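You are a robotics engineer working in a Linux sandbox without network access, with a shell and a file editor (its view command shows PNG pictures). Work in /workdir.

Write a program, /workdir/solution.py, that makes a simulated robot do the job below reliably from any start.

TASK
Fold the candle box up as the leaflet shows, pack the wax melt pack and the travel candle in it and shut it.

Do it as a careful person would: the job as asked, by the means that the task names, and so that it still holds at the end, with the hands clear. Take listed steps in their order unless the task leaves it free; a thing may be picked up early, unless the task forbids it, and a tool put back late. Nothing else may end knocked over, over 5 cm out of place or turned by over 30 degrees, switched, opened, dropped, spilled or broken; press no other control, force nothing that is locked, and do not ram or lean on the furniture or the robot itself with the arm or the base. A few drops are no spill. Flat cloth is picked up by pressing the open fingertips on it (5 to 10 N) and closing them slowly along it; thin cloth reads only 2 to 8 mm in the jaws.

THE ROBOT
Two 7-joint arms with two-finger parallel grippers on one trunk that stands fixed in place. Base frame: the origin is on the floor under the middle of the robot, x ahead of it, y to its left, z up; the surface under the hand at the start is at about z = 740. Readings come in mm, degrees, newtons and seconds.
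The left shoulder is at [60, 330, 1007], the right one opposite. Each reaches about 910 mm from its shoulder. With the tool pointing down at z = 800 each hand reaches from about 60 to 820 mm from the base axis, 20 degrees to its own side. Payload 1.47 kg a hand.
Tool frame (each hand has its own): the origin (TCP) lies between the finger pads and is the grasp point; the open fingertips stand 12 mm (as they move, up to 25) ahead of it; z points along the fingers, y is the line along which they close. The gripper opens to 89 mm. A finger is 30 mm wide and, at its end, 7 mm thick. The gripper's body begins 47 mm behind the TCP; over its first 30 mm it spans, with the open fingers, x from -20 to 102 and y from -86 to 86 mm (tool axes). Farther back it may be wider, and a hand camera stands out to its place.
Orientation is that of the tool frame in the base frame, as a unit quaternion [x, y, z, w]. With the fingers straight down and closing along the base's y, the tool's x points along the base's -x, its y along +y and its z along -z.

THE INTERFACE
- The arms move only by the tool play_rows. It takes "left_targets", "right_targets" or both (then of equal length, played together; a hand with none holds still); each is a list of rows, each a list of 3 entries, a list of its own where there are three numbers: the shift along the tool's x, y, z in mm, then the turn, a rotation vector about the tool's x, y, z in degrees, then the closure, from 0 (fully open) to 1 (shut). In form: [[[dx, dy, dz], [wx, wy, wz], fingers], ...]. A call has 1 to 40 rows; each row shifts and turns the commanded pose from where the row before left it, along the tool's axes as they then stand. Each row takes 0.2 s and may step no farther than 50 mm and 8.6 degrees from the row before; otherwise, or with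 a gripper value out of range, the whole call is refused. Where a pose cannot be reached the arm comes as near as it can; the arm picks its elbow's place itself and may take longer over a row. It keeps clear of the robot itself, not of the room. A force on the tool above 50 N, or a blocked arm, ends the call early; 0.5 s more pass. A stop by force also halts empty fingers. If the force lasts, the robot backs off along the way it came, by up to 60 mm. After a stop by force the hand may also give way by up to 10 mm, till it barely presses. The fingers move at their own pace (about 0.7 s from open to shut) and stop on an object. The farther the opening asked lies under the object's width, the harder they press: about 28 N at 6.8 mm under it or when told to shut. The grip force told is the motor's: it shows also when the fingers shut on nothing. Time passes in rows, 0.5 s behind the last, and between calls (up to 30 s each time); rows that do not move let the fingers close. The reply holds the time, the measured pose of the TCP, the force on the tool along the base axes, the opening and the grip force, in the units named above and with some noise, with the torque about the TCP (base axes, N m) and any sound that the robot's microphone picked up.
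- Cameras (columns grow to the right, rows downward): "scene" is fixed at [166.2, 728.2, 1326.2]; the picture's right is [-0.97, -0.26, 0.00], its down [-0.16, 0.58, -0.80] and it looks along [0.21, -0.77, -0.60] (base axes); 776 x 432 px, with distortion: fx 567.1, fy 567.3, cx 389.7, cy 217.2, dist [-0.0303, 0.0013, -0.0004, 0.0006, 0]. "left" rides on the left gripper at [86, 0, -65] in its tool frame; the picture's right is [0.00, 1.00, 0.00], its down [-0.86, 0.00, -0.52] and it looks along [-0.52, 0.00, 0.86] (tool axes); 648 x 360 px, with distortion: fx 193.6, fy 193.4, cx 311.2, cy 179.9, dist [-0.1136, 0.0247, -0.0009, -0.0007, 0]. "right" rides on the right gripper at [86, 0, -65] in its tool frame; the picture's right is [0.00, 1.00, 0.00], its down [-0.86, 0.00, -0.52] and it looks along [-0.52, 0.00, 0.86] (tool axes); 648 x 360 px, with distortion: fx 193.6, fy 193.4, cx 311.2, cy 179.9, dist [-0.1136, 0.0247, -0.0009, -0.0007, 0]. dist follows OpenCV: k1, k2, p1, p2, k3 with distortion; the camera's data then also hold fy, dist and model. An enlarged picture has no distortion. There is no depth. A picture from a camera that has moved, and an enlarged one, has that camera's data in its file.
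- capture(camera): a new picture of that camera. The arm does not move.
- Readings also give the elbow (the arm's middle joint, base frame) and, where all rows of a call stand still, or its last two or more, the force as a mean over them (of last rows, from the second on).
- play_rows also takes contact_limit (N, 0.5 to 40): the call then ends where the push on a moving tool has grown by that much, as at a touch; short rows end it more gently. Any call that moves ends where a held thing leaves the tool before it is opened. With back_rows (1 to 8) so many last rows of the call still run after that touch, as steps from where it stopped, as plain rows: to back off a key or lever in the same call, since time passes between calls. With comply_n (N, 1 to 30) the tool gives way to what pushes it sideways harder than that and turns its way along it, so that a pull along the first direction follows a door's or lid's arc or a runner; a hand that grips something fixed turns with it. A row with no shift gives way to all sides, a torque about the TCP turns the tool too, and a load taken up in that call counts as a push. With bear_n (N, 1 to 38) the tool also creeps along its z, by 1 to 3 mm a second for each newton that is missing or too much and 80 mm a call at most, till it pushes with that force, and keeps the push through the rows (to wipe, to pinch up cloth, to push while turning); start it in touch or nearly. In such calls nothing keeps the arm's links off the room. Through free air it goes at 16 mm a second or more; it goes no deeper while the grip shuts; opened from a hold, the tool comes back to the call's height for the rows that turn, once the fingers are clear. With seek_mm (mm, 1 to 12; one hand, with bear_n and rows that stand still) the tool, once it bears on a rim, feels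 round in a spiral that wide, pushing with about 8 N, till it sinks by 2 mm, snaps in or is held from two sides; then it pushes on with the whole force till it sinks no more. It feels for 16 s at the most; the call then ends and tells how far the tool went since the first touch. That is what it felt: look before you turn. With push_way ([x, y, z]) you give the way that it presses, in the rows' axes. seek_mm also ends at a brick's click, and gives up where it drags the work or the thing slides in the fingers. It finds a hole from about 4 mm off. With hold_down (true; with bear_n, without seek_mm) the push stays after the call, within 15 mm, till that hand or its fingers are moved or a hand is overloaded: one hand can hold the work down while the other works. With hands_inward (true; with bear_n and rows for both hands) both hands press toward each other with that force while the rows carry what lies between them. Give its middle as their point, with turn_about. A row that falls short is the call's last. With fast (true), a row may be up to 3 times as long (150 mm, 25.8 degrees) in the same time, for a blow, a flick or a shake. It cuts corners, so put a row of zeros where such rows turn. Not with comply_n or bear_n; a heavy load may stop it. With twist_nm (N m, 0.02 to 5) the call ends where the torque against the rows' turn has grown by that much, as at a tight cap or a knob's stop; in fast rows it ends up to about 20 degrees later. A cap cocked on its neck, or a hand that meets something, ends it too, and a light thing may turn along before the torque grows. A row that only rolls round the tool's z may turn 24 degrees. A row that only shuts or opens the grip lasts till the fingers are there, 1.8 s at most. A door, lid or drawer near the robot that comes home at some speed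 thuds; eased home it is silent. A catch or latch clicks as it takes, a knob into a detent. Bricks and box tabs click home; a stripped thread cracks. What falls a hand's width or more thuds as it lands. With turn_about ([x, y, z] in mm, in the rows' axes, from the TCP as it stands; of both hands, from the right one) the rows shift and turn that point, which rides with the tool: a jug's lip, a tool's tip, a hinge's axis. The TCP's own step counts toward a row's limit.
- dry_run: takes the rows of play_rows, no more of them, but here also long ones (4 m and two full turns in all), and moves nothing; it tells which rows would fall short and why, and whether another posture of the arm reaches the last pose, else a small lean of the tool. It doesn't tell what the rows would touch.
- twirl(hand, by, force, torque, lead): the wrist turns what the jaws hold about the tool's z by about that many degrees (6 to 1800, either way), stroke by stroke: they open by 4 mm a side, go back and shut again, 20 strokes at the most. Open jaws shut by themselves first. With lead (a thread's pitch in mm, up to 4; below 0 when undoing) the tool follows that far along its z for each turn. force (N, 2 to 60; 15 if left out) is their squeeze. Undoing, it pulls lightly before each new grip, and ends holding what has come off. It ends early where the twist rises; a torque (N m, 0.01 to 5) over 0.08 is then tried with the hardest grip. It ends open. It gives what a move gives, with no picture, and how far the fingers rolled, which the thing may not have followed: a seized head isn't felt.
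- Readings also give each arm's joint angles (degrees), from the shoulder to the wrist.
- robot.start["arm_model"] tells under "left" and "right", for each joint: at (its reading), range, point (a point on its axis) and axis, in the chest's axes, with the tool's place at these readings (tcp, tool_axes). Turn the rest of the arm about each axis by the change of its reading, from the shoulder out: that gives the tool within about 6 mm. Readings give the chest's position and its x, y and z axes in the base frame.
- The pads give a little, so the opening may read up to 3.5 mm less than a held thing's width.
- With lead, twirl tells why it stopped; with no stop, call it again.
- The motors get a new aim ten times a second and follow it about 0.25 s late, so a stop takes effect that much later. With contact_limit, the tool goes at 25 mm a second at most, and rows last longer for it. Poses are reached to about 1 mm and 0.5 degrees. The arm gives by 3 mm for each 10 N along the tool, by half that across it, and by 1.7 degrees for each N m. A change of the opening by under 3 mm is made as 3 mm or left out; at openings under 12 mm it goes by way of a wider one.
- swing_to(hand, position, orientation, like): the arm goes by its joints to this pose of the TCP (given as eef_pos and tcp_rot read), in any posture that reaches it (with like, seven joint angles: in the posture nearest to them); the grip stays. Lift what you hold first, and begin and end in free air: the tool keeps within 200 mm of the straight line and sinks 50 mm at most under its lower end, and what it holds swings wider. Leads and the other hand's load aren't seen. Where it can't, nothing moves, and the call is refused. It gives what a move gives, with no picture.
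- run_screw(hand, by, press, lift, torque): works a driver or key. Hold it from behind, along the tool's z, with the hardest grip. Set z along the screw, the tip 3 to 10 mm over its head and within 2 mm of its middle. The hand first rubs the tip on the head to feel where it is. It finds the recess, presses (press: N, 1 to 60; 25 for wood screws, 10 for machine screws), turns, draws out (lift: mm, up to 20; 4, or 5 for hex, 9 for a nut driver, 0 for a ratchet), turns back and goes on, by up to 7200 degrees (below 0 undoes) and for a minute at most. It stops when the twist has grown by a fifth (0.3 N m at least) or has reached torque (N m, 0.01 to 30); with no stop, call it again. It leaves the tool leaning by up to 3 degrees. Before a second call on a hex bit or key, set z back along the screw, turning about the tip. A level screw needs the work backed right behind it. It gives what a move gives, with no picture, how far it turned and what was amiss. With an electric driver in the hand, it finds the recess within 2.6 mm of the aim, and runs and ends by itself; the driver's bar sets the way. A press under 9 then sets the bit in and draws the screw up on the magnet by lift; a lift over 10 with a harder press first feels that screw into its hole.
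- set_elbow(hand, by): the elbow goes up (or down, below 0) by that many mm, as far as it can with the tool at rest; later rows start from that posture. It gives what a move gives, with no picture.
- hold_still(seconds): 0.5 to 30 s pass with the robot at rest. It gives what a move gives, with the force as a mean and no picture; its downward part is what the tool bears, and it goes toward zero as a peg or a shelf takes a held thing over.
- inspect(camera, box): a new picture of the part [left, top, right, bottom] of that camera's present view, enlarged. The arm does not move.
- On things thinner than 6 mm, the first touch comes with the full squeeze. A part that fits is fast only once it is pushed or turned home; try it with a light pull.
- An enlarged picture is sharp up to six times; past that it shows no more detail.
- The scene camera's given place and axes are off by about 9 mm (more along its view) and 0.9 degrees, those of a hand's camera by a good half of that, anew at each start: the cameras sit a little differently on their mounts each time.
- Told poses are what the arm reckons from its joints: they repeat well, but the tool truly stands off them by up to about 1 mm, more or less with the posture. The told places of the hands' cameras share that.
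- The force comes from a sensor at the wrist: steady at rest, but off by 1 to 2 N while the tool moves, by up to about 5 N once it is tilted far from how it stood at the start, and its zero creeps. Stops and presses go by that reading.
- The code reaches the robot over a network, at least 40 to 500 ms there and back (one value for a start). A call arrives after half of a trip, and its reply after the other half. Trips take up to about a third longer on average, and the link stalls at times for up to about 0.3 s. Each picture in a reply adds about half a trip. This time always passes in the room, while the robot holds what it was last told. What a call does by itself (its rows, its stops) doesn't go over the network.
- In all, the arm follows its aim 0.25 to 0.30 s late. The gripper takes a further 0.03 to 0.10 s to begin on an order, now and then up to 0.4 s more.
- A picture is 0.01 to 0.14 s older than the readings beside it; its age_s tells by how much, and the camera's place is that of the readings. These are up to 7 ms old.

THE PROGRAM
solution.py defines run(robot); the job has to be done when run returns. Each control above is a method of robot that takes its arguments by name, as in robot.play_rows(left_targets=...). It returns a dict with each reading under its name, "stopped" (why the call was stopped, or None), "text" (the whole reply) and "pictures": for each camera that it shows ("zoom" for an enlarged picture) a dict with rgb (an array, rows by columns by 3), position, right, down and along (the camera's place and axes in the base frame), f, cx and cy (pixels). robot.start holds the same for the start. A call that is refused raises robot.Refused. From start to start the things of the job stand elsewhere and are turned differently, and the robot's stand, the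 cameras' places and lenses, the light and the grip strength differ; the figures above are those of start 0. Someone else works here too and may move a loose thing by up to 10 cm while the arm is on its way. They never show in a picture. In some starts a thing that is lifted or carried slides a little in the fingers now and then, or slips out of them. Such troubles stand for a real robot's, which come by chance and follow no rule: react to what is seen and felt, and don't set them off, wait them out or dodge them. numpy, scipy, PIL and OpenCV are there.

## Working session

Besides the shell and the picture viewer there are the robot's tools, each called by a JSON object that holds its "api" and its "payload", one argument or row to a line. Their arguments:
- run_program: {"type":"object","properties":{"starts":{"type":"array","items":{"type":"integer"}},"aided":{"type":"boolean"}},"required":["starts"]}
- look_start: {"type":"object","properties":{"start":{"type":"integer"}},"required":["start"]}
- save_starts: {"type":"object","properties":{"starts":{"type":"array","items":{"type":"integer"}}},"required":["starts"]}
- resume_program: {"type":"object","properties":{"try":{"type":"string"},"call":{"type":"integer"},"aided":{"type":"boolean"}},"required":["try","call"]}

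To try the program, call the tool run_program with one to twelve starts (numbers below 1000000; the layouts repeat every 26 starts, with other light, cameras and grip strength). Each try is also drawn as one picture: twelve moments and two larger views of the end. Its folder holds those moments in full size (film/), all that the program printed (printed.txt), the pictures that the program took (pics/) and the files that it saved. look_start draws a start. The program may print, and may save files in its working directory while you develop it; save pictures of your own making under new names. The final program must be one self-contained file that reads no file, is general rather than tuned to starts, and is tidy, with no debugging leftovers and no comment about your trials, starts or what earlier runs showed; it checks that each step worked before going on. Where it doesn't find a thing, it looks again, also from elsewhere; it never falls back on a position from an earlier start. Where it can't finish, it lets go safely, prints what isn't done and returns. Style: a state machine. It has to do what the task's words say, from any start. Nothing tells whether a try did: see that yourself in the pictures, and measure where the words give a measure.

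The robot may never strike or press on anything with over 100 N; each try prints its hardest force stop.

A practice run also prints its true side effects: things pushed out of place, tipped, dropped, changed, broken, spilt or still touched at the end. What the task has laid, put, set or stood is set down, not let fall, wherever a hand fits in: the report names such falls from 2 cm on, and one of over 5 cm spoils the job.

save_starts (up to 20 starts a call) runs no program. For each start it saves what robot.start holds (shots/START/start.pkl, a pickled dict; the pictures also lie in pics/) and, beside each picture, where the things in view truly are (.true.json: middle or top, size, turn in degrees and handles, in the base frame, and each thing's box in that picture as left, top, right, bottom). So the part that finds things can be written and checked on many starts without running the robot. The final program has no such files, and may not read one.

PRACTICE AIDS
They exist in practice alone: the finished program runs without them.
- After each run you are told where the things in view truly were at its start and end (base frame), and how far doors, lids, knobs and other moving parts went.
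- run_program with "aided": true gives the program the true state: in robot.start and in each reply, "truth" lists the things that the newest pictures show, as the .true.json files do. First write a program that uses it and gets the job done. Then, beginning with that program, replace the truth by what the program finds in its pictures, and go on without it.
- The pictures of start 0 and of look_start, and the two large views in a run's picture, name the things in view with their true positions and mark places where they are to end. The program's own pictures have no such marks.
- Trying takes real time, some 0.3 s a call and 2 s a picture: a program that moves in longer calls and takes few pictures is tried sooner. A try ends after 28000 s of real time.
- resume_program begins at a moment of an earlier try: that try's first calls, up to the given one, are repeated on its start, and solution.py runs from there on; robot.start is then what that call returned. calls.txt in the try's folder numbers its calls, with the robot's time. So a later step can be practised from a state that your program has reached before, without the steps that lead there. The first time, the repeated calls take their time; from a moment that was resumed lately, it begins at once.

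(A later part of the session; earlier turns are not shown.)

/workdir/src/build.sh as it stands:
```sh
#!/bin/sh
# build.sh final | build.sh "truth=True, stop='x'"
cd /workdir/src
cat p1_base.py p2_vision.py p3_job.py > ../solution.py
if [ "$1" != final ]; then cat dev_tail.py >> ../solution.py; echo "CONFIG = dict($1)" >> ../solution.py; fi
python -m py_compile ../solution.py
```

{"api": "run_program", "payload": {
  "starts": [7,2,16,19],
  "aided": true
}}

```text
start 7: the program ran to its end; ended at 13 s after 7 calls; force stops 0; side effects: none; picture: runs/052_start7/film.png
truly, at the start (base frame, mm): candle box middle [319.0, 143.0, 741.0], turned -166.0 degrees; wax melt pack middle [522.0, -33.0, 752.0], turned 166.0 degrees; candle box inside top [319.0, 141.0, 743.0], turned -166.0 degrees; travel candle middle [517.0, 217.0, 754.0], turned -112.0 degrees; folded yellow t-shirt middle [620.0, 428.0, 771.0], turned -89.0 degrees; yellow t-shirt middle [340.0, 436.0, 768.0], its own corners (two of the hem, then the upper outer ends) [[277.0, 454.0, 742.0], [306.0, 367.0, 742.0], [336.0, 340.0, 741.0], [296.0, 518.0, 741.0]], the middle of its top edge [440.0, 415.0, 742.0], 20% lying open; candle box left lid wing middle [436.0, 3.0, 741.0], turned to 0.0 degrees (shut 90.0, open 0.0); folded yellow t-shirt middle [630.0, 432.0, 750.0], turned -91.0 degrees; candle box lid flap middle [378.0, -86.0, 741.0], turned to 0.0 degrees (shut 90.0, open 0.0); candle box lid middle [359.0, -14.0, 741.0], turned to -0.0 degrees (shut 90.0, open 0.0); box leaflet middle [691.0, 42.0, 873.0], turned -92.0 degrees; candle box left back ear middle [425.0, 85.0, 741.0], turned to 0.0 degrees (shut 90.0, open 0.0); candle box back wall middle [340.0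, 62.0, 741.0], turned to -0.0 degrees (shut 90.0, open 0.0); candle box right lid wing middle [284.0, -36.0, 741.0], turned to 0.0 degrees (shut 90.0, open 0.0); candle box left front ear middle [383.0, 247.0, 741.0], turned to -0.0 degrees (shut 90.0, open 0.0); towel middle [369.0, -261.0, 759.0], its own corners [[276.0, -264.0, 741.0], [359.0, -305.0, 741.0], [493.0, -282.0, 741.0], [440.0, -256.0, 772.0]], 20% lying open
truly, at the end (base frame, mm): candle box middle [319.0, 143.0, 741.0], turned -166.0 degrees; wax melt pack middle [522.0, -33.0, 752.0], turned 166.0 degrees; candle box inside top [319.0, 141.0, 743.0], turned -166.0 degrees; travel candle middle [517.0, 217.0, 754.0], turned -112.0 degrees; candle box left lid wing middle [436.0, 3.0, 741.0], turned to 0.0 degrees (shut 90.0, open 0.0); candle box left side middle [405.0, 165.0, 741.0], turned to -0.0 degrees (shut 90.0, open 0.0); candle box left front ear middle [383.0, 247.0, 741.0], turned to -0.0 degrees (shut 90.0, open 0.0); candle box lid middle [359.0, -14.0, 741.0], turned to -0.0 degrees (shut 90.0, open 0.0); candle box lid flap middle [378.0, -86.0, 741.0], turned to 0.0 degrees (shut 90.0, open 0.0); candle box left back ear middle [425.0, 85.0, 741.0], turned to 0.0 degrees (shut 90.0, open 0.0); candle box front wall middle [298.0, 224.0, 741.0], turned to -0.0 degrees (shut 90.0, open 0.0); candle box back wall middle [340.0, 62.0, 741.0], turned to -0.0 degrees (shut 90.0, open 0.0); candle box wall top middle [292.0, 246.0, 741.0], turned to 0.0 degrees (shut 90.0, open 0.0); candle box right lid wing middle [284.0, -36.0, 741.0], turned to 0.0 degrees (shut 90.0, open 0.0); candle box inner wall middle [286.0, 268.0, 741.0], turned to 0.0 degrees (shut 90.0, open 0.0);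 candle box right back ear middle [254.0, 41.0, 741.0], turned to 0.0 degrees (shut 90.0, open 0.0)
truly, parts that move: candle box left lid wing turns from 90 (shut) to 0 (open) degrees: 0 at the start, 0 to 0 on the way, 0 at the end; candle box lid flap turns from 90 (shut) to 0 (open) degrees: 0 at the start, 0 to 0 on the way, 0 at the end; candle box lid turns from 90 (shut) to 0 (open) degrees: -0 at the start, -0 to -0 on the way, -0 at the end; candle box left back ear turns from 90 (shut) to 0 (open) degrees: 0 at the start, 0 to 0 on the way, 0 at the end; candle box back wall turns from 90 (shut) to 0 (open) degrees: -0 at the start, -0 to -0 on the way, -0 at the end; candle box right lid wing turns from 90 (shut) to 0 (open) degrees: 0 at the start, 0 to 0 on the way, 0 at the end; candle box left front ear turns from 90 (shut) to 0 (open) degrees: -0 at the start, -0 to -0 on the way, -0 at the end; candle box left side turns from 90 (shut) to 0 (open) degrees: -0 at the start, -0 to -0 on the way, -0 at the end
The box is folded, packed and shut.

start 2: the program ran to its end; ended at 9 s after 6 calls; force stops 0; side effects: none; picture: runs/052_start2/film.png
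truly, at the start (base frame, mm): candle box middle [404.0, 38.0, 742.0], turned 15.0 degrees; wax melt pack middle [552.0, -231.0, 752.0], turned 91.0 degrees; candle box inside top [404.0, 40.0, 743.0], turned 15.0 degrees; travel candle middle [553.0, 74.0, 754.0], turned -53.0 degrees; candle box right lid wing middle [437.0, 218.0, 743.0], turned to -0.0 degrees (shut 90.0, open 0.0); candle box right back ear middle [468.0, 141.0, 742.0], turned to -0.0 degrees (shut 90.0, open 0.0); candle box lid middle [362.0, 195.0, 743.0], turned to 0.2 degrees (shut 90.0, open 0.0); candle box back wall middle [382.0, 119.0, 742.0], turned to 0.4 degrees (shut 90.0, open 0.0); yellow t-shirt middle [390.0, 336.0, 768.0], its own corners (two of the hem, then the upper outer ends) [[327.0, 354.0, 742.0], [356.0, 267.0, 741.0], [386.0, 240.0, 741.0], [346.0, 418.0, 741.0]], the middle of its top edge [490.0, 315.0, 742.0], 21% lying open; candle box right side middle [490.0, 61.0, 742.0], turned to -0.0 degrees (shut 90.0, open 0.0); candle box lid flap middle [343.0, 266.0, 744.0], turned to -0.0 degrees (shut 90.0, open 0.0); candle box left front ear middle [341.0, -67.0, 742.0], turned to 0.1 degrees (shut 90.0, open 0.0); candle box inner wall middle [438.0, -87.0, 742.0], turned to 0.0 degrees (shut 90.0, open 0.0); candle box wall top middle [432.0, -65.0, 742.0], turned to 0.0 degrees (shut 90.0, open 0.0); candle box front wall middle [426.0, -43.0, 742.0], turned to 0.1 degrees (shut 90.0, open 0.0); candle box left lid wing middle [285.0, 177.0, 743.0], turned to -0.0 degrees (shut 90.0, open 0.0)
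truly, at the end (base frame, mm): candle box middle [404.0, 38.0, 742.0], turned 15.0 degrees; wax melt pack middle [552.0, -231.0, 752.0], turned 91.0 degrees; candle box inside top [404.0, 40.0, 743.0], turned 15.0 degrees; travel candle middle [553.0, 74.0, 754.0], turned -53.0 degrees; candle box inner wall middle [438.0, -87.0, 742.0], turned to 0.0 degrees (shut 90.0, open 0.0); candle box wall top middle [432.0, -65.0, 742.0], turned to 0.0 degrees (shut 90.0, open 0.0); candle box front wall middle [426.0, -43.0, 742.0], turned to 0.1 degrees (shut 90.0, open 0.0); candle box back wall middle [382.0, 119.0, 742.0], turned to 0.4 degrees (shut 90.0, open 0.0); candle box right back ear middle [468.0, 141.0, 742.0], turned to -0.0 degrees (shut 90.0, open 0.0); candle box right lid wing middle [437.0, 218.0, 743.0], turned to -0.0 degrees (shut 90.0, open 0.0); candle box lid middle [362.0, 195.0, 743.0], turned to 0.2 degrees (shut 90.0, open 0.0); candle box left front ear middle [341.0, -67.0, 742.0], turned to 0.1 degrees (shut 90.0, open 0.0); candle box right front ear middle [512.0, -21.0, 742.0], turned to 0.0 degrees (shut 90.0, open 0.0); candle box right side middle [490.0, 61.0, 742.0], turned to -0.0 degrees (shut 90.0, open 0.0); candle box left back ear middle [297.0, 96.0, 742.0], turned to -0.0 degrees (shut 90.0, open 0.0); candle box left lid wing middle [285.0, 177.0, 743.0], turned to -0.0 degrees (shut 90.0, open 0.0)
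truly, parts that move: candle box right lid wing turns from 90 (shut) to 0 (open) degrees: -0 at the start, -0 to -0 on the way, -0 at the end; candle box right back ear turns from 90 (shut) to 0 (open) degrees: -0 at the start, -0 to -0 on the way, -0 at the end; candle box lid turns from 90 (shut) to 0 (open) degrees: 0.2 at the start, 0.2 to 0.2 on the way, 0.2 at the end; candle box back wall turns from 90 (shut) to 0 (open) degrees: 0.4 at the start, 0.4 to 0.4 on the way, 0.4 at the end; candle box right side turns from 90 (shut) to 0 (open) degrees: -0 at the start, -0 to -0 on the way, -0 at the end; candle box lid flap turns from 90 (shut) to 0 (open) degrees: -0 at the start, -0 to -0 on the way, -0 at the end; candle box left front ear turns from 90 (shut) to 0 (open) degrees: 0.1 at the start, 0.1 to 0.1 on the way, 0.1 at the end; candle box inner wall turns from 90 (shut) to 0 (open) degrees: 0 at the start, 0 to 0 on the way, 0 at the end
The box is folded, packed and shut.

start 16: the program ran to its end; ended at 10 s after 6 calls; force stops 0; side effects: none; picture: runs/052_start16/film.png
truly, at the start (base frame, mm): candle box middle [500.0, 71.0, 741.0], turned 168.0 degrees; wax melt pack middle [688.0, -126.0, 752.0], turned 0.0 degrees; candle box inside top [500.0, 70.0, 743.0], turned 168.0 degrees; travel candle middle [683.0, 164.0, 754.0], turned -92.0 degrees; candle box lid middle [466.0, -87.0, 741.0], turned to -0.0 degrees (shut 90.0, open 0.0); candle box lid flap middle [450.0, -160.0, 741.0], turned to 0.0 degrees (shut 90.0, open 0.0); candle box right lid wing middle [388.0, -73.0, 741.0], turned to 0.0 degrees (shut 90.0, open 0.0); candle box left lid wing middle [542.0, -107.0, 741.0], turned to 0.0 degrees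 (shut 90.0, open 0.0); candle box back wall middle [482.0, -11.0, 741.0], turned to -0.0 degrees (shut 90.0, open 0.0); candle box right back ear middle [396.0, 9.0, 741.0], turned to 0.0 degrees (shut 90.0, open 0.0); candle box left back ear middle [569.0, -29.0, 741.0], turned to 0.0 degrees (shut 90.0, open 0.0); towel middle [519.0, -311.0, 759.0], its own corners [[425.0, -314.0, 741.0], [509.0, -355.0, 741.0], [643.0, -332.0, 741.0], [590.0, -306.0, 772.0]], 20% lying open; candle box right front ear middle [432.0, 173.0, 741.0], turned to -0.0 degrees (shut 90.0, open 0.0); candle box right side middle [413.0, 90.0, 741.0], turned to 0.0 degrees (shut 90.0, open 0.0); candle box left side middle [587.0, 52.0, 741.0], turned to -0.0 degrees (shut 90.0, open 0.0); yellow t-shirt middle [490.0, 386.0, 768.0], its own corners (two of the hem, then the upper outer ends) [[427.0, 404.0, 742.0], [456.0, 317.0, 742.0], [486.0, 290.0, 741.0], [446.0, 468.0, 741.0]], the middle of its top edge [590.0, 365.0, 742.0], 20% lying open
truly, at the end (base frame, mm): candle box middle [500.0, 71.0, 741.0], turned 168.0 degrees; wax melt pack middle [688.0, -126.0, 752.0], turned 0.0 degrees; candle box inside top [500.0, 70.0, 743.0], turned 168.0 degrees; travel candle middle [683.0, 164.0, 754.0], turned -92.0 degrees; candle box wall top middle [523.0, 175.0, 741.0], turned to 0.0 degrees (shut 90.0, open 0.0); candle box inner wall middle [527.0, 198.0, 741.0], turned to 0.0 degrees (shut 90.0, open 0.0); candle box front wall middle [518.0, 153.0, 741.0], turned to -0.0 degrees (shut 90.0, open 0.0); candle box back wall middle [482.0, -11.0, 741.0], turned to -0.0 degrees (shut 90.0, open 0.0); candle box lid middle [466.0, -87.0, 741.0], turned to -0.0 degrees (shut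 90.0, open 0.0); candle box right front ear middle [432.0, 173.0, 741.0], turned to -0.0 degrees (shut 90.0, open 0.0); candle box left lid wing middle [542.0, -107.0, 741.0], turned to 0.0 degrees (shut 90.0, open 0.0); candle box left back ear middle [569.0, -29.0, 741.0], turned to 0.0 degrees (shut 90.0, open 0.0); candle box right lid wing middle [388.0, -73.0, 741.0], turned to 0.0 degrees (shut 90.0, open 0.0); candle box right back ear middle [396.0, 9.0, 741.0], turned to 0.0 degrees (shut 90.0, open 0.0); candle box lid flap middle [450.0, -160.0, 741.0], turned to 0.0 degrees (shut 90.0, open 0.0); candle box left front ear middle [604.0, 135.0, 741.0], turned to -0.0 degrees (shut 90.0, open 0.0)
truly, parts that move: candle box lid turns from 90 (shut) to 0 (open) degrees: -0 at the start, -0 to -0 on the way, -0 at the end; candle box lid flap turns from 90 (shut) to 0 (open) degrees: 0 at the start, 0 to 0 on the way, 0 at the end; candle box right lid wing turns from 90 (shut) to 0 (open) degrees: 0 at the start, 0 to 0 on the way, 0 at the end; candle box left lid wing turns from 90 (shut) to 0 (open) degrees: 0 at the start, 0 to 0 on the way, 0 at the end; candle box back wall turns from 90 (shut) to 0 (open) degrees: -0 at the start, -0 to -0 on the way, -0 at the end; candle box right back ear turns from 90 (shut) to 0 (open) degrees: 0 at the start, 0 to 0 on the way, 0 at the end; candle box left back ear turns from 90 (shut) to 0 (open) degrees: 0 at the start, 0 to 0 on the way, 0 at the end; candle box right front ear turns from 90 (shut) to 0 (open) degrees: -0 at the start, -0 to -0 on the way, -0 at the end
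The box is folded, packed and shut.

start 19: the program ran to its end; ended at 9 s after 6 calls; force stops 0; side effects: none; picture: runs/052_start19/film.png
truly, at the start (base frame, mm): candle box middle [326.0, 112.0, 741.0], turned -146.0 degrees; wax melt pack middle [523.0, -121.0, 752.0], turned -86.0 degrees; candle box inside top [327.0, 111.0, 743.0], turned -146.0 degrees; travel candle middle [533.0, 144.0, 754.0], turned -88.0 degrees; candle box lid flap middle [457.0, -84.0, 741.0], turned to 0.0 degrees (shut 90.0, open 0.0); yellow t-shirt middle [340.0, 386.0, 768.0], its own corners (two of the hem, then the upper outer ends) [[277.0, 404.0, 742.0], [306.0, 317.0, 742.0], [336.0, 290.0, 741.0], [296.0, 468.0, 741.0]], the middle of its top edge [440.0, 365.0, 742.0], 20% lying open; folded yellow t-shirt middle [620.0, 377.0, 771.0], turned -89.0 degrees; candle box lid middle [416.0, -23.0, 741.0], turned to -0.0 degrees (shut 90.0, open 0.0); candle box right lid wing middle [352.0, -68.0, 741.0], turned to 0.0 degrees (shut 90.0, open 0.0); candle box left front ear middle [352.0, 232.0, 741.0], turned to -0.0 degrees (shut 90.0, open 0.0); candle box left lid wing middle [483.0, 19.0, 741.0], turned to 0.0 degrees (shut 90.0, open 0.0); folded yellow t-shirt middle [630.0, 381.0, 750.0], turned -91.0 degrees; candle box left side middle [399.0, 162.0, 741.0], turned to -0.0 degrees (shut 90.0, open 0.0); candle box back wall middle [372.0, 43.0, 741.0], turned to -0.0 degrees (shut 90.0, open 0.0); box leaflet middle [693.0, 10.0, 873.0], turned -89.0 degrees; candle box right back ear middle [298.0, -6.0, 741.0], turned to 0.0 degrees (shut 90.0, open 0.0)
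truly, at the end (base frame, mm): candle box middle [326.0, 112.0, 741.0], turned -146.0 degrees; wax melt pack middle [523.0, -121.0, 752.0], turned -86.0 degrees; candle box inside top [327.0, 111.0, 743.0], turned -146.0 degrees; travel candle middle [533.0, 144.0, 754.0], turned -88.0 degrees; candle box lid middle [416.0, -23.0, 741.0], turned to -0.0 degrees (shut 90.0, open 0.0); candle box left side middle [399.0, 162.0, 741.0], turned to -0.0 degrees (shut 90.0, open 0.0); candle box lid flap middle [457.0, -84.0, 741.0], turned to 0.0 degrees (shut 90.0, open 0.0); candle box left front ear middle [352.0, 232.0, 741.0], turned to -0.0 degrees (shut 90.0, open 0.0); candle box right lid wing middle [352.0, -68.0, 741.0], turned to 0.0 degrees (shut 90.0, open 0.0); candle box left lid wing middle [483.0, 19.0, 741.0], turned to 0.0 degrees (shut 90.0, open 0.0); candle box back wall middle [372.0, 43.0, 741.0], turned to -0.0 degrees (shut 90.0, open 0.0); candle box left back ear middle [445.0, 92.0, 741.0], turned to 0.0 degrees (shut 90.0, open 0.0); candle box right back ear middle [298.0, -6.0, 741.0], turned to 0.0 degrees (shut 90.0, open 0.0); candle box front wall middle [279.0, 182.0, 741.0], turned to -0.0 degrees (shut 90.0, open 0.0); candle box wall top middle [266.0, 201.0, 741.0], turned to 0.0 degrees (shut 90.0, open 0.0); candle box inner wall middle [254.0, 220.0, 741.0], turned to 0.0 degrees (shut 90.0, open 0.0)
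truly, parts that move: candle box lid flap turns from 90 (shut) to 0 (open) degrees: 0 at the start, 0 to 0 on the way, 0 at the end; candle box lid turns from 90 (shut) to 0 (open) degrees: -0 at the start, -0 to -0 on the way, -0 at the end; candle box right lid wing turns from 90 (shut) to 0 (open) degrees: 0 at the start, 0 to 0 on the way, 0 at the end; candle box left front ear turns from 90 (shut) to 0 (open) degrees: -0 at the start, -0 to -0 on the way, -0 at the end; candle box left lid wing turns from 90 (shut) to 0 (open) degrees: 0 at the start, 0 to 0 on the way, 0 at the end; candle box left side turns from 90 (shut) to 0 (open) degrees: -0 at the start, -0 to -0 on the way, -0 at the end; candle box back wall turns from 90 (shut) to 0 (open) degrees: -0 at the start, -0 to -0 on the way, -0 at the end; candle box right back ear turns from 90 (shut) to 0 (open) degrees: 0 at the start, 0 to 0 on the way, 0 at the end
The box is folded, packed and shut.
```

```bash
cd /workdir; for d in $(ls -d runs/* | tail -4); do echo $d; cut -c1-230 $d/log.txt; done
```

```text
runs/052_start16
wall clock 06:50:40
== survey #0 t0 real0
#1 t5 L850 FK 
#4 t9 L850 FK 
calib True [0.7 2.1 -0 ] 
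[-1.1 -1 3.7 -0.3 0.6 0.1] [-3.8 4.4 3.2 0.4 0 -0.1]
STOP
end real15 06:50:55 edge 348.0 12.0 {}
runs/052_start19
wall clock 06:50:41
== survey #0 t0 real0
#1 t5 L850 FK 
#4 t9 L850 FK 
calib True [0.3 1.4 0.2] 
[2.9 -3 -6.4 0.5 -0 -0.2] [-6.6 0.3 6.1 0 -0.2 -0.5]
STOP
end real15 06:50:56 edge 204.0 8.0 {}
runs/052_start2
wall clock 06:50:41
== survey #0 t0 real0
#1 t5 L850 FK 
#4 t8 L850 FK 
calib True [0.1 0.7 -0 ] 
[1.6 2.1 -10.4 0.2 0 -0.3] [-1.3 -1.2 -0.3 0.6 0.2 -0.1]
STOP
end real15 06:50:55 edge 248.0 -34.0 {}
runs/052_start7
wall clock 06:50:41
== survey #0 t0 real0
#1 t4 L850 Fswing 
#2 t9 L850 FK 
#5 t12 L850 FK 
calib True [0.9 1 0.2] 
[-3.6 4.6 5.1 0.1 0.4 0.7] [1.8 -2.3 -3.4 0.5 -0.3 0.4]
STOP
end real20 06:51:01 edge 196.0 58.0 {}
```

```bash
cd /workdir; src/build.sh "truth=True, tries=1"
```

```text
(no output)
```

{"api": "run_program", "payload": {
  "starts": [8,16,20,7],
  "aided": true
}}

```text
start 8: the program ran to its end; ended at 564 s after 248 calls; force stops 0; side effects: none; picture: runs/053_start8/film.png
truly, at the start (base frame, mm): candle box middle [436.0, -4.0, 741.0], turned 170.0 degrees; wax melt pack middle [610.0, -216.0, 752.0], turned 137.0 degrees; candle box inside top [436.0, -6.0, 743.0], turned 170.0 degrees; travel candle middle [617.0, 73.0, 754.0], turned -82.0 degrees; candle box lid middle [407.0, -164.0, 741.0], turned to -0.0 degrees (shut 90.0, open 0.0); candle box lid flap middle [393.0, -237.0, 741.0], turned to 0.0 degrees (shut 90.0, open 0.0); candle box left lid wing middle [484.0, -181.0, 741.0], turned to 0.0 degrees (shut 90.0, open 0.0); candle box right lid wing middle [329.0, -152.0, 741.0], turned to 0.0 degrees (shut 90.0, open 0.0); candle box back wall middle [421.0, -87.0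, 741.0], turned to -0.0 degrees (shut 90.0, open 0.0); candle box left back ear middle [508.0, -102.0, 741.0], turned to 0.0 degrees (shut 90.0, open 0.0); yellow t-shirt middle [440.0, 286.0, 768.0], its own corners (two of the hem, then the upper outer ends) [[377.0, 304.0, 742.0], [406.0, 217.0, 742.0], [436.0, 190.0, 741.0], [396.0, 368.0, 741.0]], the middle of its top edge [540.0, 265.0, 742.0], 20% lying open; candle box right back ear middle [334.0, -70.0, 741.0], turned to 0.0 degrees (shut 90.0, open 0.0); candle box inner wall middle [459.0, 123.0, 741.0], turned to 0.0 degrees (shut 90.0, open 0.0); candle box wall top middle [455.0, 101.0, 741.0], turned to 0.0 degrees (shut 90.0, open 0.0); candle box right front ear middle [364.0, 95.0, 741.0], turned to -0.0 degrees (shut 90.0, open 0.0); candle box front wall middle [451.0, 78.0, 741.0], turned to -0.0 degrees (shut 90.0, open 0.0)
truly, at the end (base frame, mm): candle box middle [430.0, 70.0, 741.0], turned 174.0 degrees; wax melt pack middle [453.0, 60.0, 755.0], turned 174.0 degrees; candle box inside top [430.0, 68.0, 743.0], turned 174.0 degrees; travel candle middle [397.0, 65.0, 757.0], turned -87.0 degrees; candle box lid flap middle [420.0, -27.0, 900.0], turned to 44.4 degrees (shut 90.0, open 0.0); candle box lid middle [419.0, -28.0, 830.0], turned to 31.1 degrees (shut 90.0, open 0.0); candle box right lid wing middle [350.0, -8.0, 834.0], turned to 63.8 degrees (shut 90.0, open 0.0); candle box left lid wing middle [492.0, -23.0, 834.0], turned to 60.9 degrees (shut 90.0, open 0.0); candle box wall top middle [436.0, 130.0, 781.0], turned to 79.6 degrees (shut 90.0, open 0.0); candle box inner wall middle [436.0, 127.0, 762.0], turned to 99.2 degrees (shut 90.0, open 0.0); candle box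 front wall middle [436.0, 134.0, 761.0], turned to 89.3 degrees (shut 90.0, open 0.0); candle box back wall middle [422.0, -7.0, 757.0], turned to 50.3 degrees (shut 90.0, open 0.0); candle box right back ear middle [376.0, 12.0, 761.0], turned to 85.1 degrees (shut 90.0, open 0.0); candle box left back ear middle [470.0, 3.0, 761.0], turned to 85.1 degrees (shut 90.0, open 0.0); candle box right side middle [361.0, 77.0, 761.0], turned to 88.4 degrees (shut 90.0, open 0.0); candle box left side middle [499.0, 62.0, 761.0], turned to 88.4 degrees (shut 90.0, open 0.0)
truly, parts that move: candle box lid turns from 90 (shut) to 0 (open) degrees: -0 at the start, -0.1 to 72.2 on the way, 31.1 at the end; candle box lid flap turns from 90 (shut) to 0 (open) degrees: 0 at the start, 0 to 99.4 on the way, 44.4 at the end; candle box left lid wing turns from 90 (shut) to 0 (open) degrees: 0 at the start, -0.5 to 105.7 on the way, 60.9 at the end; candle box right lid wing turns from 90 (shut) to 0 (open) degrees: 0 at the start, -0.2 to 110.8 on the way, 63.8 at the end; candle box back wall turns from 90 (shut) to 0 (open) degrees: -0 at the start, -0.9 to 90.7 on the way, 50.3 at the end; candle box left back ear turns from 90 (shut) to 0 (open) degrees: 0 at the start, -0.4 to 141.9 on the way, 85.1 at the end; candle box right back ear turns from 90 (shut) to 0 (open) degrees: 0 at the start, 0 to 142.2 on the way, 85.1 at the end; candle box inner wall turns from 90 (shut) to 0 (open) degrees: 0 at the start, 0 to 121.5 on the way, 99.2 at the end
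The box is folded, packed and shut.

start 16: the program ran to its end; ended at 89 s after 53 calls; force stops 0; side effects: none; picture: runs/053_start16/film.png
truly, at the start (base frame, mm): candle box middle [500.0, 71.0, 741.0], turned 168.0 degrees; wax melt pack middle [688.0, -126.0, 752.0], turned 0.0 degrees; candle box inside top [500.0, 70.0, 743.0], turned 168.0 degrees; travel candle middle [683.0, 164.0, 754.0], turned -92.0 degrees; candle box lid middle [466.0, -87.0, 741.0], turned to -0.0 degrees (shut 90.0, open 0.0); candle box lid flap middle [450.0, -160.0, 741.0], turned to 0.0 degrees (shut 90.0, open 0.0); candle box right lid wing middle [388.0, -73.0, 741.0], turned to 0.0 degrees (shut 90.0, open 0.0); candle box left lid wing middle [542.0, -107.0, 741.0], turned to 0.0 degrees (shut 90.0, open 0.0); candle box back wall middle [482.0, -11.0, 741.0], turned to -0.0 degrees (shut 90.0, open 0.0); candle box right back ear middle [396.0, 9.0, 741.0], turned to 0.0 degrees (shut 90.0, open 0.0); candle box left back ear middle [569.0, -29.0, 741.0], turned to 0.0 degrees (shut 90.0, open 0.0); towel middle [519.0, -311.0, 759.0], its own corners [[425.0, -314.0, 741.0], [509.0, -355.0, 741.0], [643.0, -332.0, 741.0], [590.0, -306.0, 772.0]], 20% lying open; candle box right front ear middle [432.0, 173.0, 741.0], turned to -0.0 degrees (shut 90.0, open 0.0); candle box right side middle [413.0, 90.0, 741.0], turned to 0.0 degrees (shut 90.0, open 0.0); candle box left side middle [587.0, 52.0, 741.0], turned to -0.0 degrees (shut 90.0, open 0.0); yellow t-shirt middle [490.0, 386.0, 768.0], its own corners (two of the hem, then the upper outer ends) [[427.0, 404.0, 742.0], [456.0, 317.0, 742.0], [486.0, 290.0, 741.0], [446.0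, 468.0, 741.0]], the middle of its top edge [590.0, 365.0, 742.0], 20% lying open
truly, at the end (base frame, mm): candle box middle [478.0, 55.0, 742.0], turned -180.0 degrees; wax melt pack middle [688.0, -126.0, 752.0], turned 0.0 degrees; candle box inside top [478.0, 53.0, 743.0], turned -180.0 degrees; travel candle middle [683.0, 164.0, 754.0], turned -92.0 degrees; candle box left back ear middle [567.0, -28.0, 742.0], turned to -0.0 degrees (shut 90.0, open 0.0); candle box left side middle [567.0, 55.0, 742.0], turned to 1.1 degrees (shut 90.0, open 0.0); candle box left lid wing middle [557.0, -110.0, 742.0], turned to 0.0 degrees (shut 90.0, open 0.0); candle box back wall middle [479.0, -29.0, 742.0], turned to -0.3 degrees (shut 90.0, open 0.0); candle box left front ear middle [567.0, 140.0, 742.0], turned to 0.2 degrees (shut 90.0, open 0.0); candle box right side middle [404.0, 55.0, 761.0], turned to 74.5 degrees (shut 90.0, open 0.0); candle box right front ear middle [404.0, 140.0, 760.0], turned to -0.1 degrees (shut 90.0, open 0.0); candle box lid middle [479.0, -107.0, 742.0], turned to 0.0 degrees (shut 90.0, open 0.0); candle box right back ear middle [404.0, -28.0, 761.0], turned to 0.3 degrees (shut 90.0, open 0.0); candle box front wall middle [478.0, 139.0, 742.0], turned to 0.6 degrees (shut 90.0, open 0.0); candle box wall top middle [478.0, 162.0, 742.0], turned to -0.0 degrees (shut 90.0, open 0.0); box leaflet middle [844.0, 25.0, 873.0], turned -88.0 degrees
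truly, parts that move: candle box lid turns from 90 (shut) to 0 (open) degrees: -0 at the start, -0 to 1.1 on the way, 0 at the end; candle box lid flap turns from 90 (shut) to 0 (open) degrees: 0 at the start, 0 to 0 on the way, 0 at the end; candle box right lid wing turns from 90 (shut) to 0 (open) degrees: 0 at the start, 0 to 2.7 on the way, 1.4 at the end; candle box left lid wing turns from 90 (shut) to 0 (open) degrees: 0 at the start, 0 to 0 on the way, 0 at the end; candle box back wall turns from 90 (shut) to 0 (open) degrees: -0 at the start, -0.3 to 9.5 on the way, -0.3 at the end; candle box right back ear turns from 90 (shut) to 0 (open) degrees: 0 at the start, 0 to 0.3 on the way, 0.3 at the end; candle box left back ear turns from 90 (shut) to 0 (open) degrees: 0 at the start, 0 to 0 on the way, -0 at the end; candle box right front ear turns from 90 (shut) to 0 (open) degrees: -0 at the start, -0.1 to 0.1 on the way, -0.1 at the end
crease_far_side: a pose was out of reach
the right hand could not draw back: a pose was out of reach
Not done: crease far side and the steps after it.

start 20: the program ran to its end; ended at 105 s after 64 calls; force stops 0; side effects: none; picture: runs/053_start20/film.png
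truly, at the start (base frame, mm): candle box middle [422.0, 12.0, 741.0], turned 5.0 degrees; wax melt pack middle [611.0, -189.0, 752.0], turned -74.0 degrees; candle box inside top [422.0, 14.0, 743.0], turned 5.0 degrees; travel candle middle [589.0, 127.0, 754.0], turned -82.0 degrees; candle box inner wall middle [434.0, -117.0, 741.0], turned to 0.0 degrees (shut 90.0, open 0.0); candle box wall top middle [432.0, -94.0, 741.0], turned to -0.0 degrees (shut 90.0, open 0.0); candle box front wall middle [430.0, -72.0, 741.0], turned to -0.0 degrees (shut 90.0, open 0.0); candle box lid middle [407.0, 173.0, 741.0], turned to 0.0 degrees (shut 90.0, open 0.0); candle box back wall middle [414.0, 95.0, 741.0], turned to -0.0 degrees (shut 90.0, open 0.0); candle box right front ear middle [518.0, -64.0, 741.0], turned to -0.0 degrees (shut 90.0, open 0.0); candle box right lid wing middle [485.0, 183.0, 741.0], turned to 0.0 degrees (shut 90.0, open 0.0); candle box left front ear middle [342.0, -81.0, 741.0], turned to -0.0 degrees (shut 90.0, open 0.0); candle box right back ear middle [502.0, 103.0, 741.0], turned to 0.0 degrees (shut 90.0, open 0.0); towel middle [469.0, -311.0, 759.0], its own corners [[376.0, -314.0, 741.0], [459.0, -355.0, 741.0], [593.0, -332.0, 741.0], [540.0, -306.0, 772.0]], 20% lying open; candle box lid flap middle [400.0, 247.0, 741.0], turned to 0.0 degrees (shut 90.0, open 0.0); candle box left lid wing middle [328.0, 169.0, 741.0], turned to 0.0 degrees (shut 90.0, open 0.0)
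truly, at the end (base frame, mm): candle box middle [441.0, -31.0, 742.0], turned 0.0 degrees; wax melt pack middle [611.0, -189.0, 752.0], turned -74.0 degrees; candle box inside top [441.0, -29.0, 743.0], turned 0.0 degrees; travel candle middle [589.0, 127.0, 754.0], turned -82.0 degrees; candle box right side middle [529.0, -30.0, 746.0], turned to 13.9 degrees (shut 90.0, open 0.0); candle box right back ear middle [528.0, 53.0, 746.0], turned to 0.7 degrees (shut 90.0, open 0.0); candle box right front ear middle [529.0, -115.0, 746.0], turned to 0.1 degrees (shut 90.0, open 0.0); candle box back wall middle [441.0, 53.0, 742.0], turned to -0.0 degrees (shut 90.0, open 0.0); candle box front wall middle [441.0, -114.0, 742.0], turned to 1.1 degrees (shut 90.0, open 0.0); candle box right lid wing middle [519.0, 134.0, 742.0], turned to 1.5 degrees (shut 90.0, open 0.0); candle box left side middle [366.0, -31.0, 760.0], turned to 72.6 degrees (shut 90.0, open 0.0); candle box wall top middle [441.0, -137.0, 742.0], turned to -0.0 degrees (shut 90.0, open 0.0); candle box inner wall middle [441.0, -160.0, 743.0], turned to -0.0 degrees (shut 90.0, open 0.0); candle box left front ear middle [366.0, -116.0, 760.0], turned to 0.1 degrees (shut 90.0, open 0.0); candle box left back ear middle [366.0, 52.0, 760.0], turned to 0.2 degrees (shut 90.0, open 0.0); candle box lid middle [440.0, 132.0, 742.0], turned to 0.1 degrees (shut 90.0, open 0.0)
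truly, parts that move: candle box inner wall turns from 90 (shut) to 0 (open) degrees: 0 at the start, 0 to 0 on the way, -0 at the end; candle box wall top turns from 90 (shut) to 0 (open) degrees: -0 at the start, -0 to -0 on the way, -0 at the end; candle box front wall turns from 90 (shut) to 0 (open) degrees: -0 at the start, -0 to 4.2 on the way, 1.1 at the end; candle box lid turns from 90 (shut) to 0 (open) degrees: 0 at the start, 0 to 11.1 on the way, 0.1 at the end; candle box back wall turns from 90 (shut) to 0 (open) degrees: -0 at the start, -0.1 to 9.5 on the way, -0 at the end; candle box right front ear turns from 90 (shut) to 0 (open) degrees: -0 at the start, -0 to 0.1 on the way, 0.1 at the end; candle box right lid wing turns from 90 (shut) to 0 (open) degrees: 0 at the start, 0 to 9.7 on the way, 1.5 at the end; candle box left front ear turns from 90 (shut) to 0 (open) degrees: -0 at the start, -0 to 0.2 on the way, 0.1 at the end
fold_far_side: a pose was out of reach
the left hand could not draw back: a pose was out of reach
Not done: fold far side and the steps after it.

start 7: the program ran to its end; ended at 114 s after 68 calls; force stops 0; side effects: none; picture: runs/053_start7/film.png
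truly, at the start (base frame, mm): candle box middle [319.0, 143.0, 741.0], turned -166.0 degrees; wax melt pack middle [522.0, -33.0, 752.0], turned 166.0 degrees; candle box inside top [319.0, 141.0, 743.0], turned -166.0 degrees; travel candle middle [517.0, 217.0, 754.0], turned -112.0 degrees; folded yellow t-shirt middle [620.0, 428.0, 771.0], turned -89.0 degrees; yellow t-shirt middle [340.0, 436.0, 768.0], its own corners (two of the hem, then the upper outer ends) [[277.0, 454.0, 742.0], [306.0, 367.0, 742.0], [336.0, 340.0, 741.0], [296.0, 518.0, 741.0]], the middle of its top edge [440.0, 415.0, 742.0], 20% lying open; candle box left lid wing middle [436.0, 3.0, 741.0], turned to 0.0 degrees (shut 90.0, open 0.0); folded yellow t-shirt middle [630.0, 432.0, 750.0], turned -91.0 degrees; candle box lid flap middle [378.0, -86.0, 741.0], turned to 0.0 degrees (shut 90.0, open 0.0); candle box lid middle [359.0, -14.0, 741.0], turned to -0.0 degrees (shut 90.0, open 0.0); box leaflet middle [691.0, 42.0, 873.0], turned -92.0 degrees; candle box left back ear middle [425.0, 85.0, 741.0], turned to 0.0 degrees (shut 90.0, open 0.0); candle box back wall middle [340.0, 62.0, 741.0], turned to -0.0 degrees (shut 90.0, open 0.0); candle box right lid wing middle [284.0, -36.0, 741.0], turned to 0.0 degrees (shut 90.0, open 0.0); candle box left front ear middle [383.0, 247.0, 741.0], turned to -0.0 degrees (shut 90.0, open 0.0); towel middle [369.0, -261.0, 759.0], its own corners [[276.0, -264.0, 741.0], [359.0, -305.0, 741.0], [493.0, -282.0, 741.0], [440.0, -256.0, 772.0]], 20% lying open
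truly, at the end (base frame, mm): candle box middle [366.0, 103.0, 742.0], turned -180.0 degrees; wax melt pack middle [522.0, -33.0, 752.0], turned 166.0 degrees; candle box inside top [366.0, 102.0, 743.0], turned -180.0 degrees; travel candle middle [517.0, 217.0, 754.0], turned -112.0 degrees; candle box left side middle [454.0, 103.0, 746.0], turned to 14.0 degrees (shut 90.0, open 0.0); candle box left back ear middle [454.0, 20.0, 746.0], turned to 0.8 degrees (shut 90.0, open 0.0); candle box left front ear middle [454.0, 188.0, 746.0], turned to 0.1 degrees (shut 90.0, open 0.0); candle box right side middle [291.0, 103.0, 760.0], turned to 72.3 degrees (shut 90.0, open 0.0); box leaflet middle [691.0, 42.0, 873.0], turned -92.0 degrees; candle box right front ear middle [291.0, 188.0, 760.0], turned to 0.1 degrees (shut 90.0, open 0.0); candle box back wall middle [366.0, 20.0, 741.0], turned to -0.0 degrees (shut 90.0, open 0.0); candle box right back ear middle [291.0, 20.0, 760.0], turned to 0.2 degrees (shut 90.0, open 0.0); candle box front wall middle [366.0, 187.0, 742.0], turned to 1.0 degrees (shut 90.0, open 0.0); candle box left lid wing middle [445.0, -61.0, 742.0], turned to 1.5 degrees (shut 90.0, open 0.0); candle box wall top middle [366.0, 210.0, 742.0], turned to -0.0 degrees (shut 90.0, open 0.0); candle box inner wall middle [366.0, 233.0, 743.0], turned to -0.0 degrees (shut 90.0, open 0.0)
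truly, parts that move: candle box left lid wing turns from 90 (shut) to 0 (open) degrees: 0 at the start, 0 to 10.3 on the way, 1.5 at the end; candle box lid flap turns from 90 (shut) to 0 (open) degrees: 0 at the start, 0 to 0 on the way, 0 at the end; candle box lid turns from 90 (shut) to 0 (open) degrees: -0 at the start, -0 to 11.3 on the way, 0.1 at the end; candle box left back ear turns from 90 (shut) to 0 (open) degrees: 0 at the start, 0 to 0.8 on the way, 0.8 at the end; candle box back wall turns from 90 (shut) to 0 (open) degrees: -0 at the start, -0 to 9.6 on the way, -0 at the end; candle box right lid wing turns from 90 (shut) to 0 (open) degrees: 0 at the start, 0 to 2.7 on the way, 1.4 at the end; candle box left front ear turns from 90 (shut) to 0 (open) degrees: -0 at the start, -0 to 0.1 on the way, 0.1 at the end; candle box left side turns from 90 (shut) to 0 (open) degrees: -0 at the start, -0 to 36.2 on the way, 14 at the end
fold_far_side: the holding hand found nothing to press on
the right hand could not draw back: a pose was out of reach
Not done: fold far side and the steps after it.
```

```bash
cd /workdir; for d in $(ls -d runs/* | tail -4); do echo $d; grep -c . $d/log.txt; tail -25 $d/log.txt | cut -c1-200; done
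```

```text
runs/053_start16
51
 shadow6 [0.6 1 -0.5] near 12/11
#30 t44 L985 K 
#31 t47 L985 Kbear K[-5.7 -7.3 -28.6]@[-35 2 2] box[-3 -3 0 0 0] 
 shadow7 [0.1 2.1 -0.2] 
#34 t50 L987 F K[-6.1 -7.8 -30.3]@[-33 5 2] 
#35 t56 L988 F F[-2.2 -0.2 -4 ]@[42 -5 30] K[-3.1 -5.3 -28.4]@[-34 4 2] RS=126 box[-2 -1 0 0 0] 
#36 t66 L989 wait F[-1.1 -0 -3.3]@[41 -5 30] K[-3.5 -6.2 -30.2]@[-35 4 2] box[-2 -1 0 0 0] 
#37 t68 L990 F K[-3.2 -5.9 -30.1]@[-35 4 2] RS=74 box[-2 -1 0 0 0] 
#38 t69 L991 F K[-2.9 -4.8 -29.6]@[-35 4 2] box[-2 -1 0 0 0] 
#39 t71 L992 FK 
 shadow8 [0.6 1 -0.3] near 74/74
== crease_far_side #41 t71 real176
#42 t73 L939 FK 
 shadow9 [0.2 0.9 -0.4] 
#45 t75 L941 F 
#46 t76 L942 F w2.8 RS=76 
#47 t80 L944 F w2.8 BW=-0 
#48 t82 L945 K w2.8 right hand out of reach, approached as far as the arm can: row 2 (row 2: the arm is stretched; short by 15.0 mm and 4.0 degrees)
FAILED a pose was out of reach
#49 t84 L799 F RS=74 
#50 t85 L800 F 
#51 t87 L801 F 
#52 t88 L799 K 
#53 t89 L800 K right hand out of reach, approached as far as the arm can: row 1 (row 1: the arm is stretched; short by 9.0 mm and 0.0 degrees)
end real223 06:55:19 edge 348.0 10.0 {'RS': 74.5, 'LS': 1.3, 'BW': -0.2, 'FW': 1.8, 'RW': 2.7}
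runs/053_start20
62
 shadow8 [0.9 0.5 0.4] near 73/72
== crease_far_side #42 t68 real169
#43 t70 L939 KF 
 shadow9 [1.1 0.7 0.4] 
#46 t72 L941 F 
#47 t74 L942 F w2.9 LS=74 BW=-0 
#48 t78 L944 F F[-0.2 -1.4 -2.5]@[73 -10 18] w2.9 
#49 t79 L945 K F[-0.6 -0.3 -2.9]@[73 -10 18] w2.9 
 shadow10 [0.3 -0.6 0.7] 
#52 t82 L947 K F[-1.7 0.3 -4.7]@[74 -10 18] w2.9 
#53 t84 L947 Kbear F[1.1 0.6 -2.8]@[73 -10 18] w2.9 K[-5.6 -4.9 -21.4]@[-87 24 3] 
#54 t88 L952 F F[-3.7 2.7 -0.2]@[28 -10 108] w2.9 K[-5.5 -5.2 -23.5]@[-88 24 5] LS=77 RS=36 BW=3 RW=10 LID=11 box[-17 0 48 0 40] 
#55 t90 L953 wait F[-3.4 2.6 -0.3]@[28 -10 109] w2.9 K[-5.7 -5.1 -22.7]@[-88 24 5] box[-17 0 48 0 40] 
#56 t93 L955 F F[3 0 0.7]@[65 -10 52] w3.2 K[-3.8 -5 -21.5]@[-88 24 3] LS=74 RS=14 RW=2 LID=2 box[-3 0 17 0 14] 
#57 t94 L956 K w2.9 box[-2 1 17 0 14] 
#58 t97 L957 F BW=-0 LID=0 box[-2 0 1 0 0] 
== fold_far_side #58 t97 real263
#59 t98 L983 KF box[-2 0 1 0 0] left hand out of reach, approached as far as the arm can: row 2 (row 2: the arm is stretched; short by 11.0 mm and 0.0 degrees)
FAILED a pose was out of reach
#60 t100 L799 K box[-2 0 1 0 0] 
#61 t101 L800 K box[-2 0 1 0 0] left hand out of reach, approached as far as the arm can: row 1 (row 1: the arm is stretched; short by 9.0 mm and 0.0 degrees)
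#62 t102 L799 F box[-2 0 1 0 0] 
#63 t104 L800 F box[-2 0 1 0 0] 
#64 t105 L801 F box[-2 0 1 0 0] 
end real274 06:56:13 edge 296.0 14.0 {'LS': 74.0, 'RS': 14.0, 'BW': -0.0, 'FW': 1.9, 'LW': 2.7, 'RW': 2.4, 'LID': 0.1}
runs/053_start7
65
 shadow9 [0.9 1.7 0.3] 
#46 t79 L941 F 
#47 t80 L942 F w2.7 RS=74 
#48 t84 L944 F w2.7 
#49 t86 L945 K w2.7 
 shadow10 [-0.3 -0.5 -0.1] 
#52 t88 L947 K w2.7 
#53 t91 L947 Kbear F[2 0.9 -0.2]@[72 -11 18] w2.7 K[-5.6 -7.4 -21.8]@[-88 24 4] 
#54 t94 L952 F F[-3.3 2.8 0.8]@[28 -12 107] w3.2 K[-5.4 -7.1 -23.5]@[-88 23 5] RS=77 LS=36 BW=3 LW=10 LID=11 box[-17 -1 47 0 40] 
#55 t97 L953 wait F[-3 2.6 1.1]@[28 -12 107] w2.7 K[-4.9 -6.9 -23.1]@[-88 23 5] box[-17 -1 47 0 40] 
#56 t99 L955 F F[1.3 1.3 0.9]@[63 -11 52] w3.2 K[-5.2 -6.4 -23.2]@[-88 23 4] RS=74 LS=14 LW=2 LID=2 box[-3 -1 18 1 14] 
#57 t100 L956 K w2.7 box[-3 0 18 0 14] 
#58 t103 L957 F RS=72 BW=-0 LID=0 box[-2 -2 1 0 0] 
== fold_far_side #58 t103 real258
#59 t104 L983 FK box[-2 -2 1 0 0] 
 shadow11 [-0.3 0.4 0.1] far 12/14
#62 t106 L985 F 
#63 t107 L985 Fbear F[-1.2 1.3 -4.2]@[33 -6 4] left hand out of reach, approached as far as the arm can: row 1 (row 1: joint 7 at its end (1 is at the shoulder); short by 0.0 mm and 0.0 degrees)
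FAILED the holding hand found nothing to press on
#64 t108 L799 F F[-1.2 1.5 -4.5]@[33 -6 4] 
#65 t109 L800 F 
#66 t111 L801 F 
#67 t113 L799 K 
#68 t114 L800 K right hand out of reach, approached as far as the arm can: row 4 (row 4: the arm is stretched; short by 12.0 mm and 0.0 degrees)
end real282 06:56:19 edge 196.0 58.0 {'RS': 72.3, 'LS': 14.4, 'BW': -0.0, 'FW': 1.9, 'RW': 2.7, 'LW': 2.5, 'LID': 0.1}
runs/053_start8
231
#224 t518 L1272 FK K[-0.9 -0.7 -1.3]@[-37 -6 62] LW=86 LID=64 RW=86 box[-3 -5 0 1 0] stopped in row 6 (right hand): the held thing left the tool; the commanded pose is now the measured one
#225 t519 L1272 FK box[-3 -5 0 1 0] 
#226 t521 L1273 F box[-3 -5 0 1 0] 
#227 t523 L1274 K K[-0.4 0 -2.6]@[-42 -8 53] LID=72 box[-4 -5 0 1 0] 
#228 t525 L1275 K LW=61 LID=50 LBE=88 BW=73 RW=64 RBE=88 box[-4 -6 0 1 0] 
== tuck_flap #228 t525 real1572
#229 t528 L1289 FK LID=38 LBE=85 BW=51 RBE=85 box[20 -12 0 -6 0] 
 shadow31 unsure
#232 t532 L1291 FK box[0 -5 0 0 0] 
#233 t534 L1292 K BW=53 box[0 -28 0 0 0] 
#234 t536 L1293 F RS=88 box[0 -28 0 0 0] 
#235 t539 L1294 FK BW=55 box[0 -47 0 0 0] 
#236 t542 L1296 Kbear LID=33 BW=53 box[0 -78 0 0 0] 
#237 t546 L1297 F K[0.3 -1.7 0.5]@[0 9 28] LID=30 BW=50 box[0 -96 0 0 0] 
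#238 t548 L1299 FK box[0 -98 0 0 0] 
#239 t550 L1301 FK FL=44 box[0 -98 0 0 0] 
== press_lid #239 t550 real1648
#240 t551 L1308 F box[0 -28 0 0 0] 
 shadow32 unsure
#243 t554 L1310 F 
#244 t556 L1311 F 
#245 t561 L1312 Fbear F[-3.7 0 -12.1]@[-1 -38 26] 
#246 t563 L1313 F 
 shadow33 unsure
end real1686 07:19:43 edge 300.0 -86.0 {'RS': 88.4, 'LS': 88.4, 'BW': 50.2, 'FW': 89.3, 'RW': 64.1, 'LW': 61.1, 'LID': 30.1, 'RFE': 89.4, 'LFE': 89.1, 'RBE': 85.3, 'LBE': 85.3, 'IW': 98.7, 'WT': 79.6,
```

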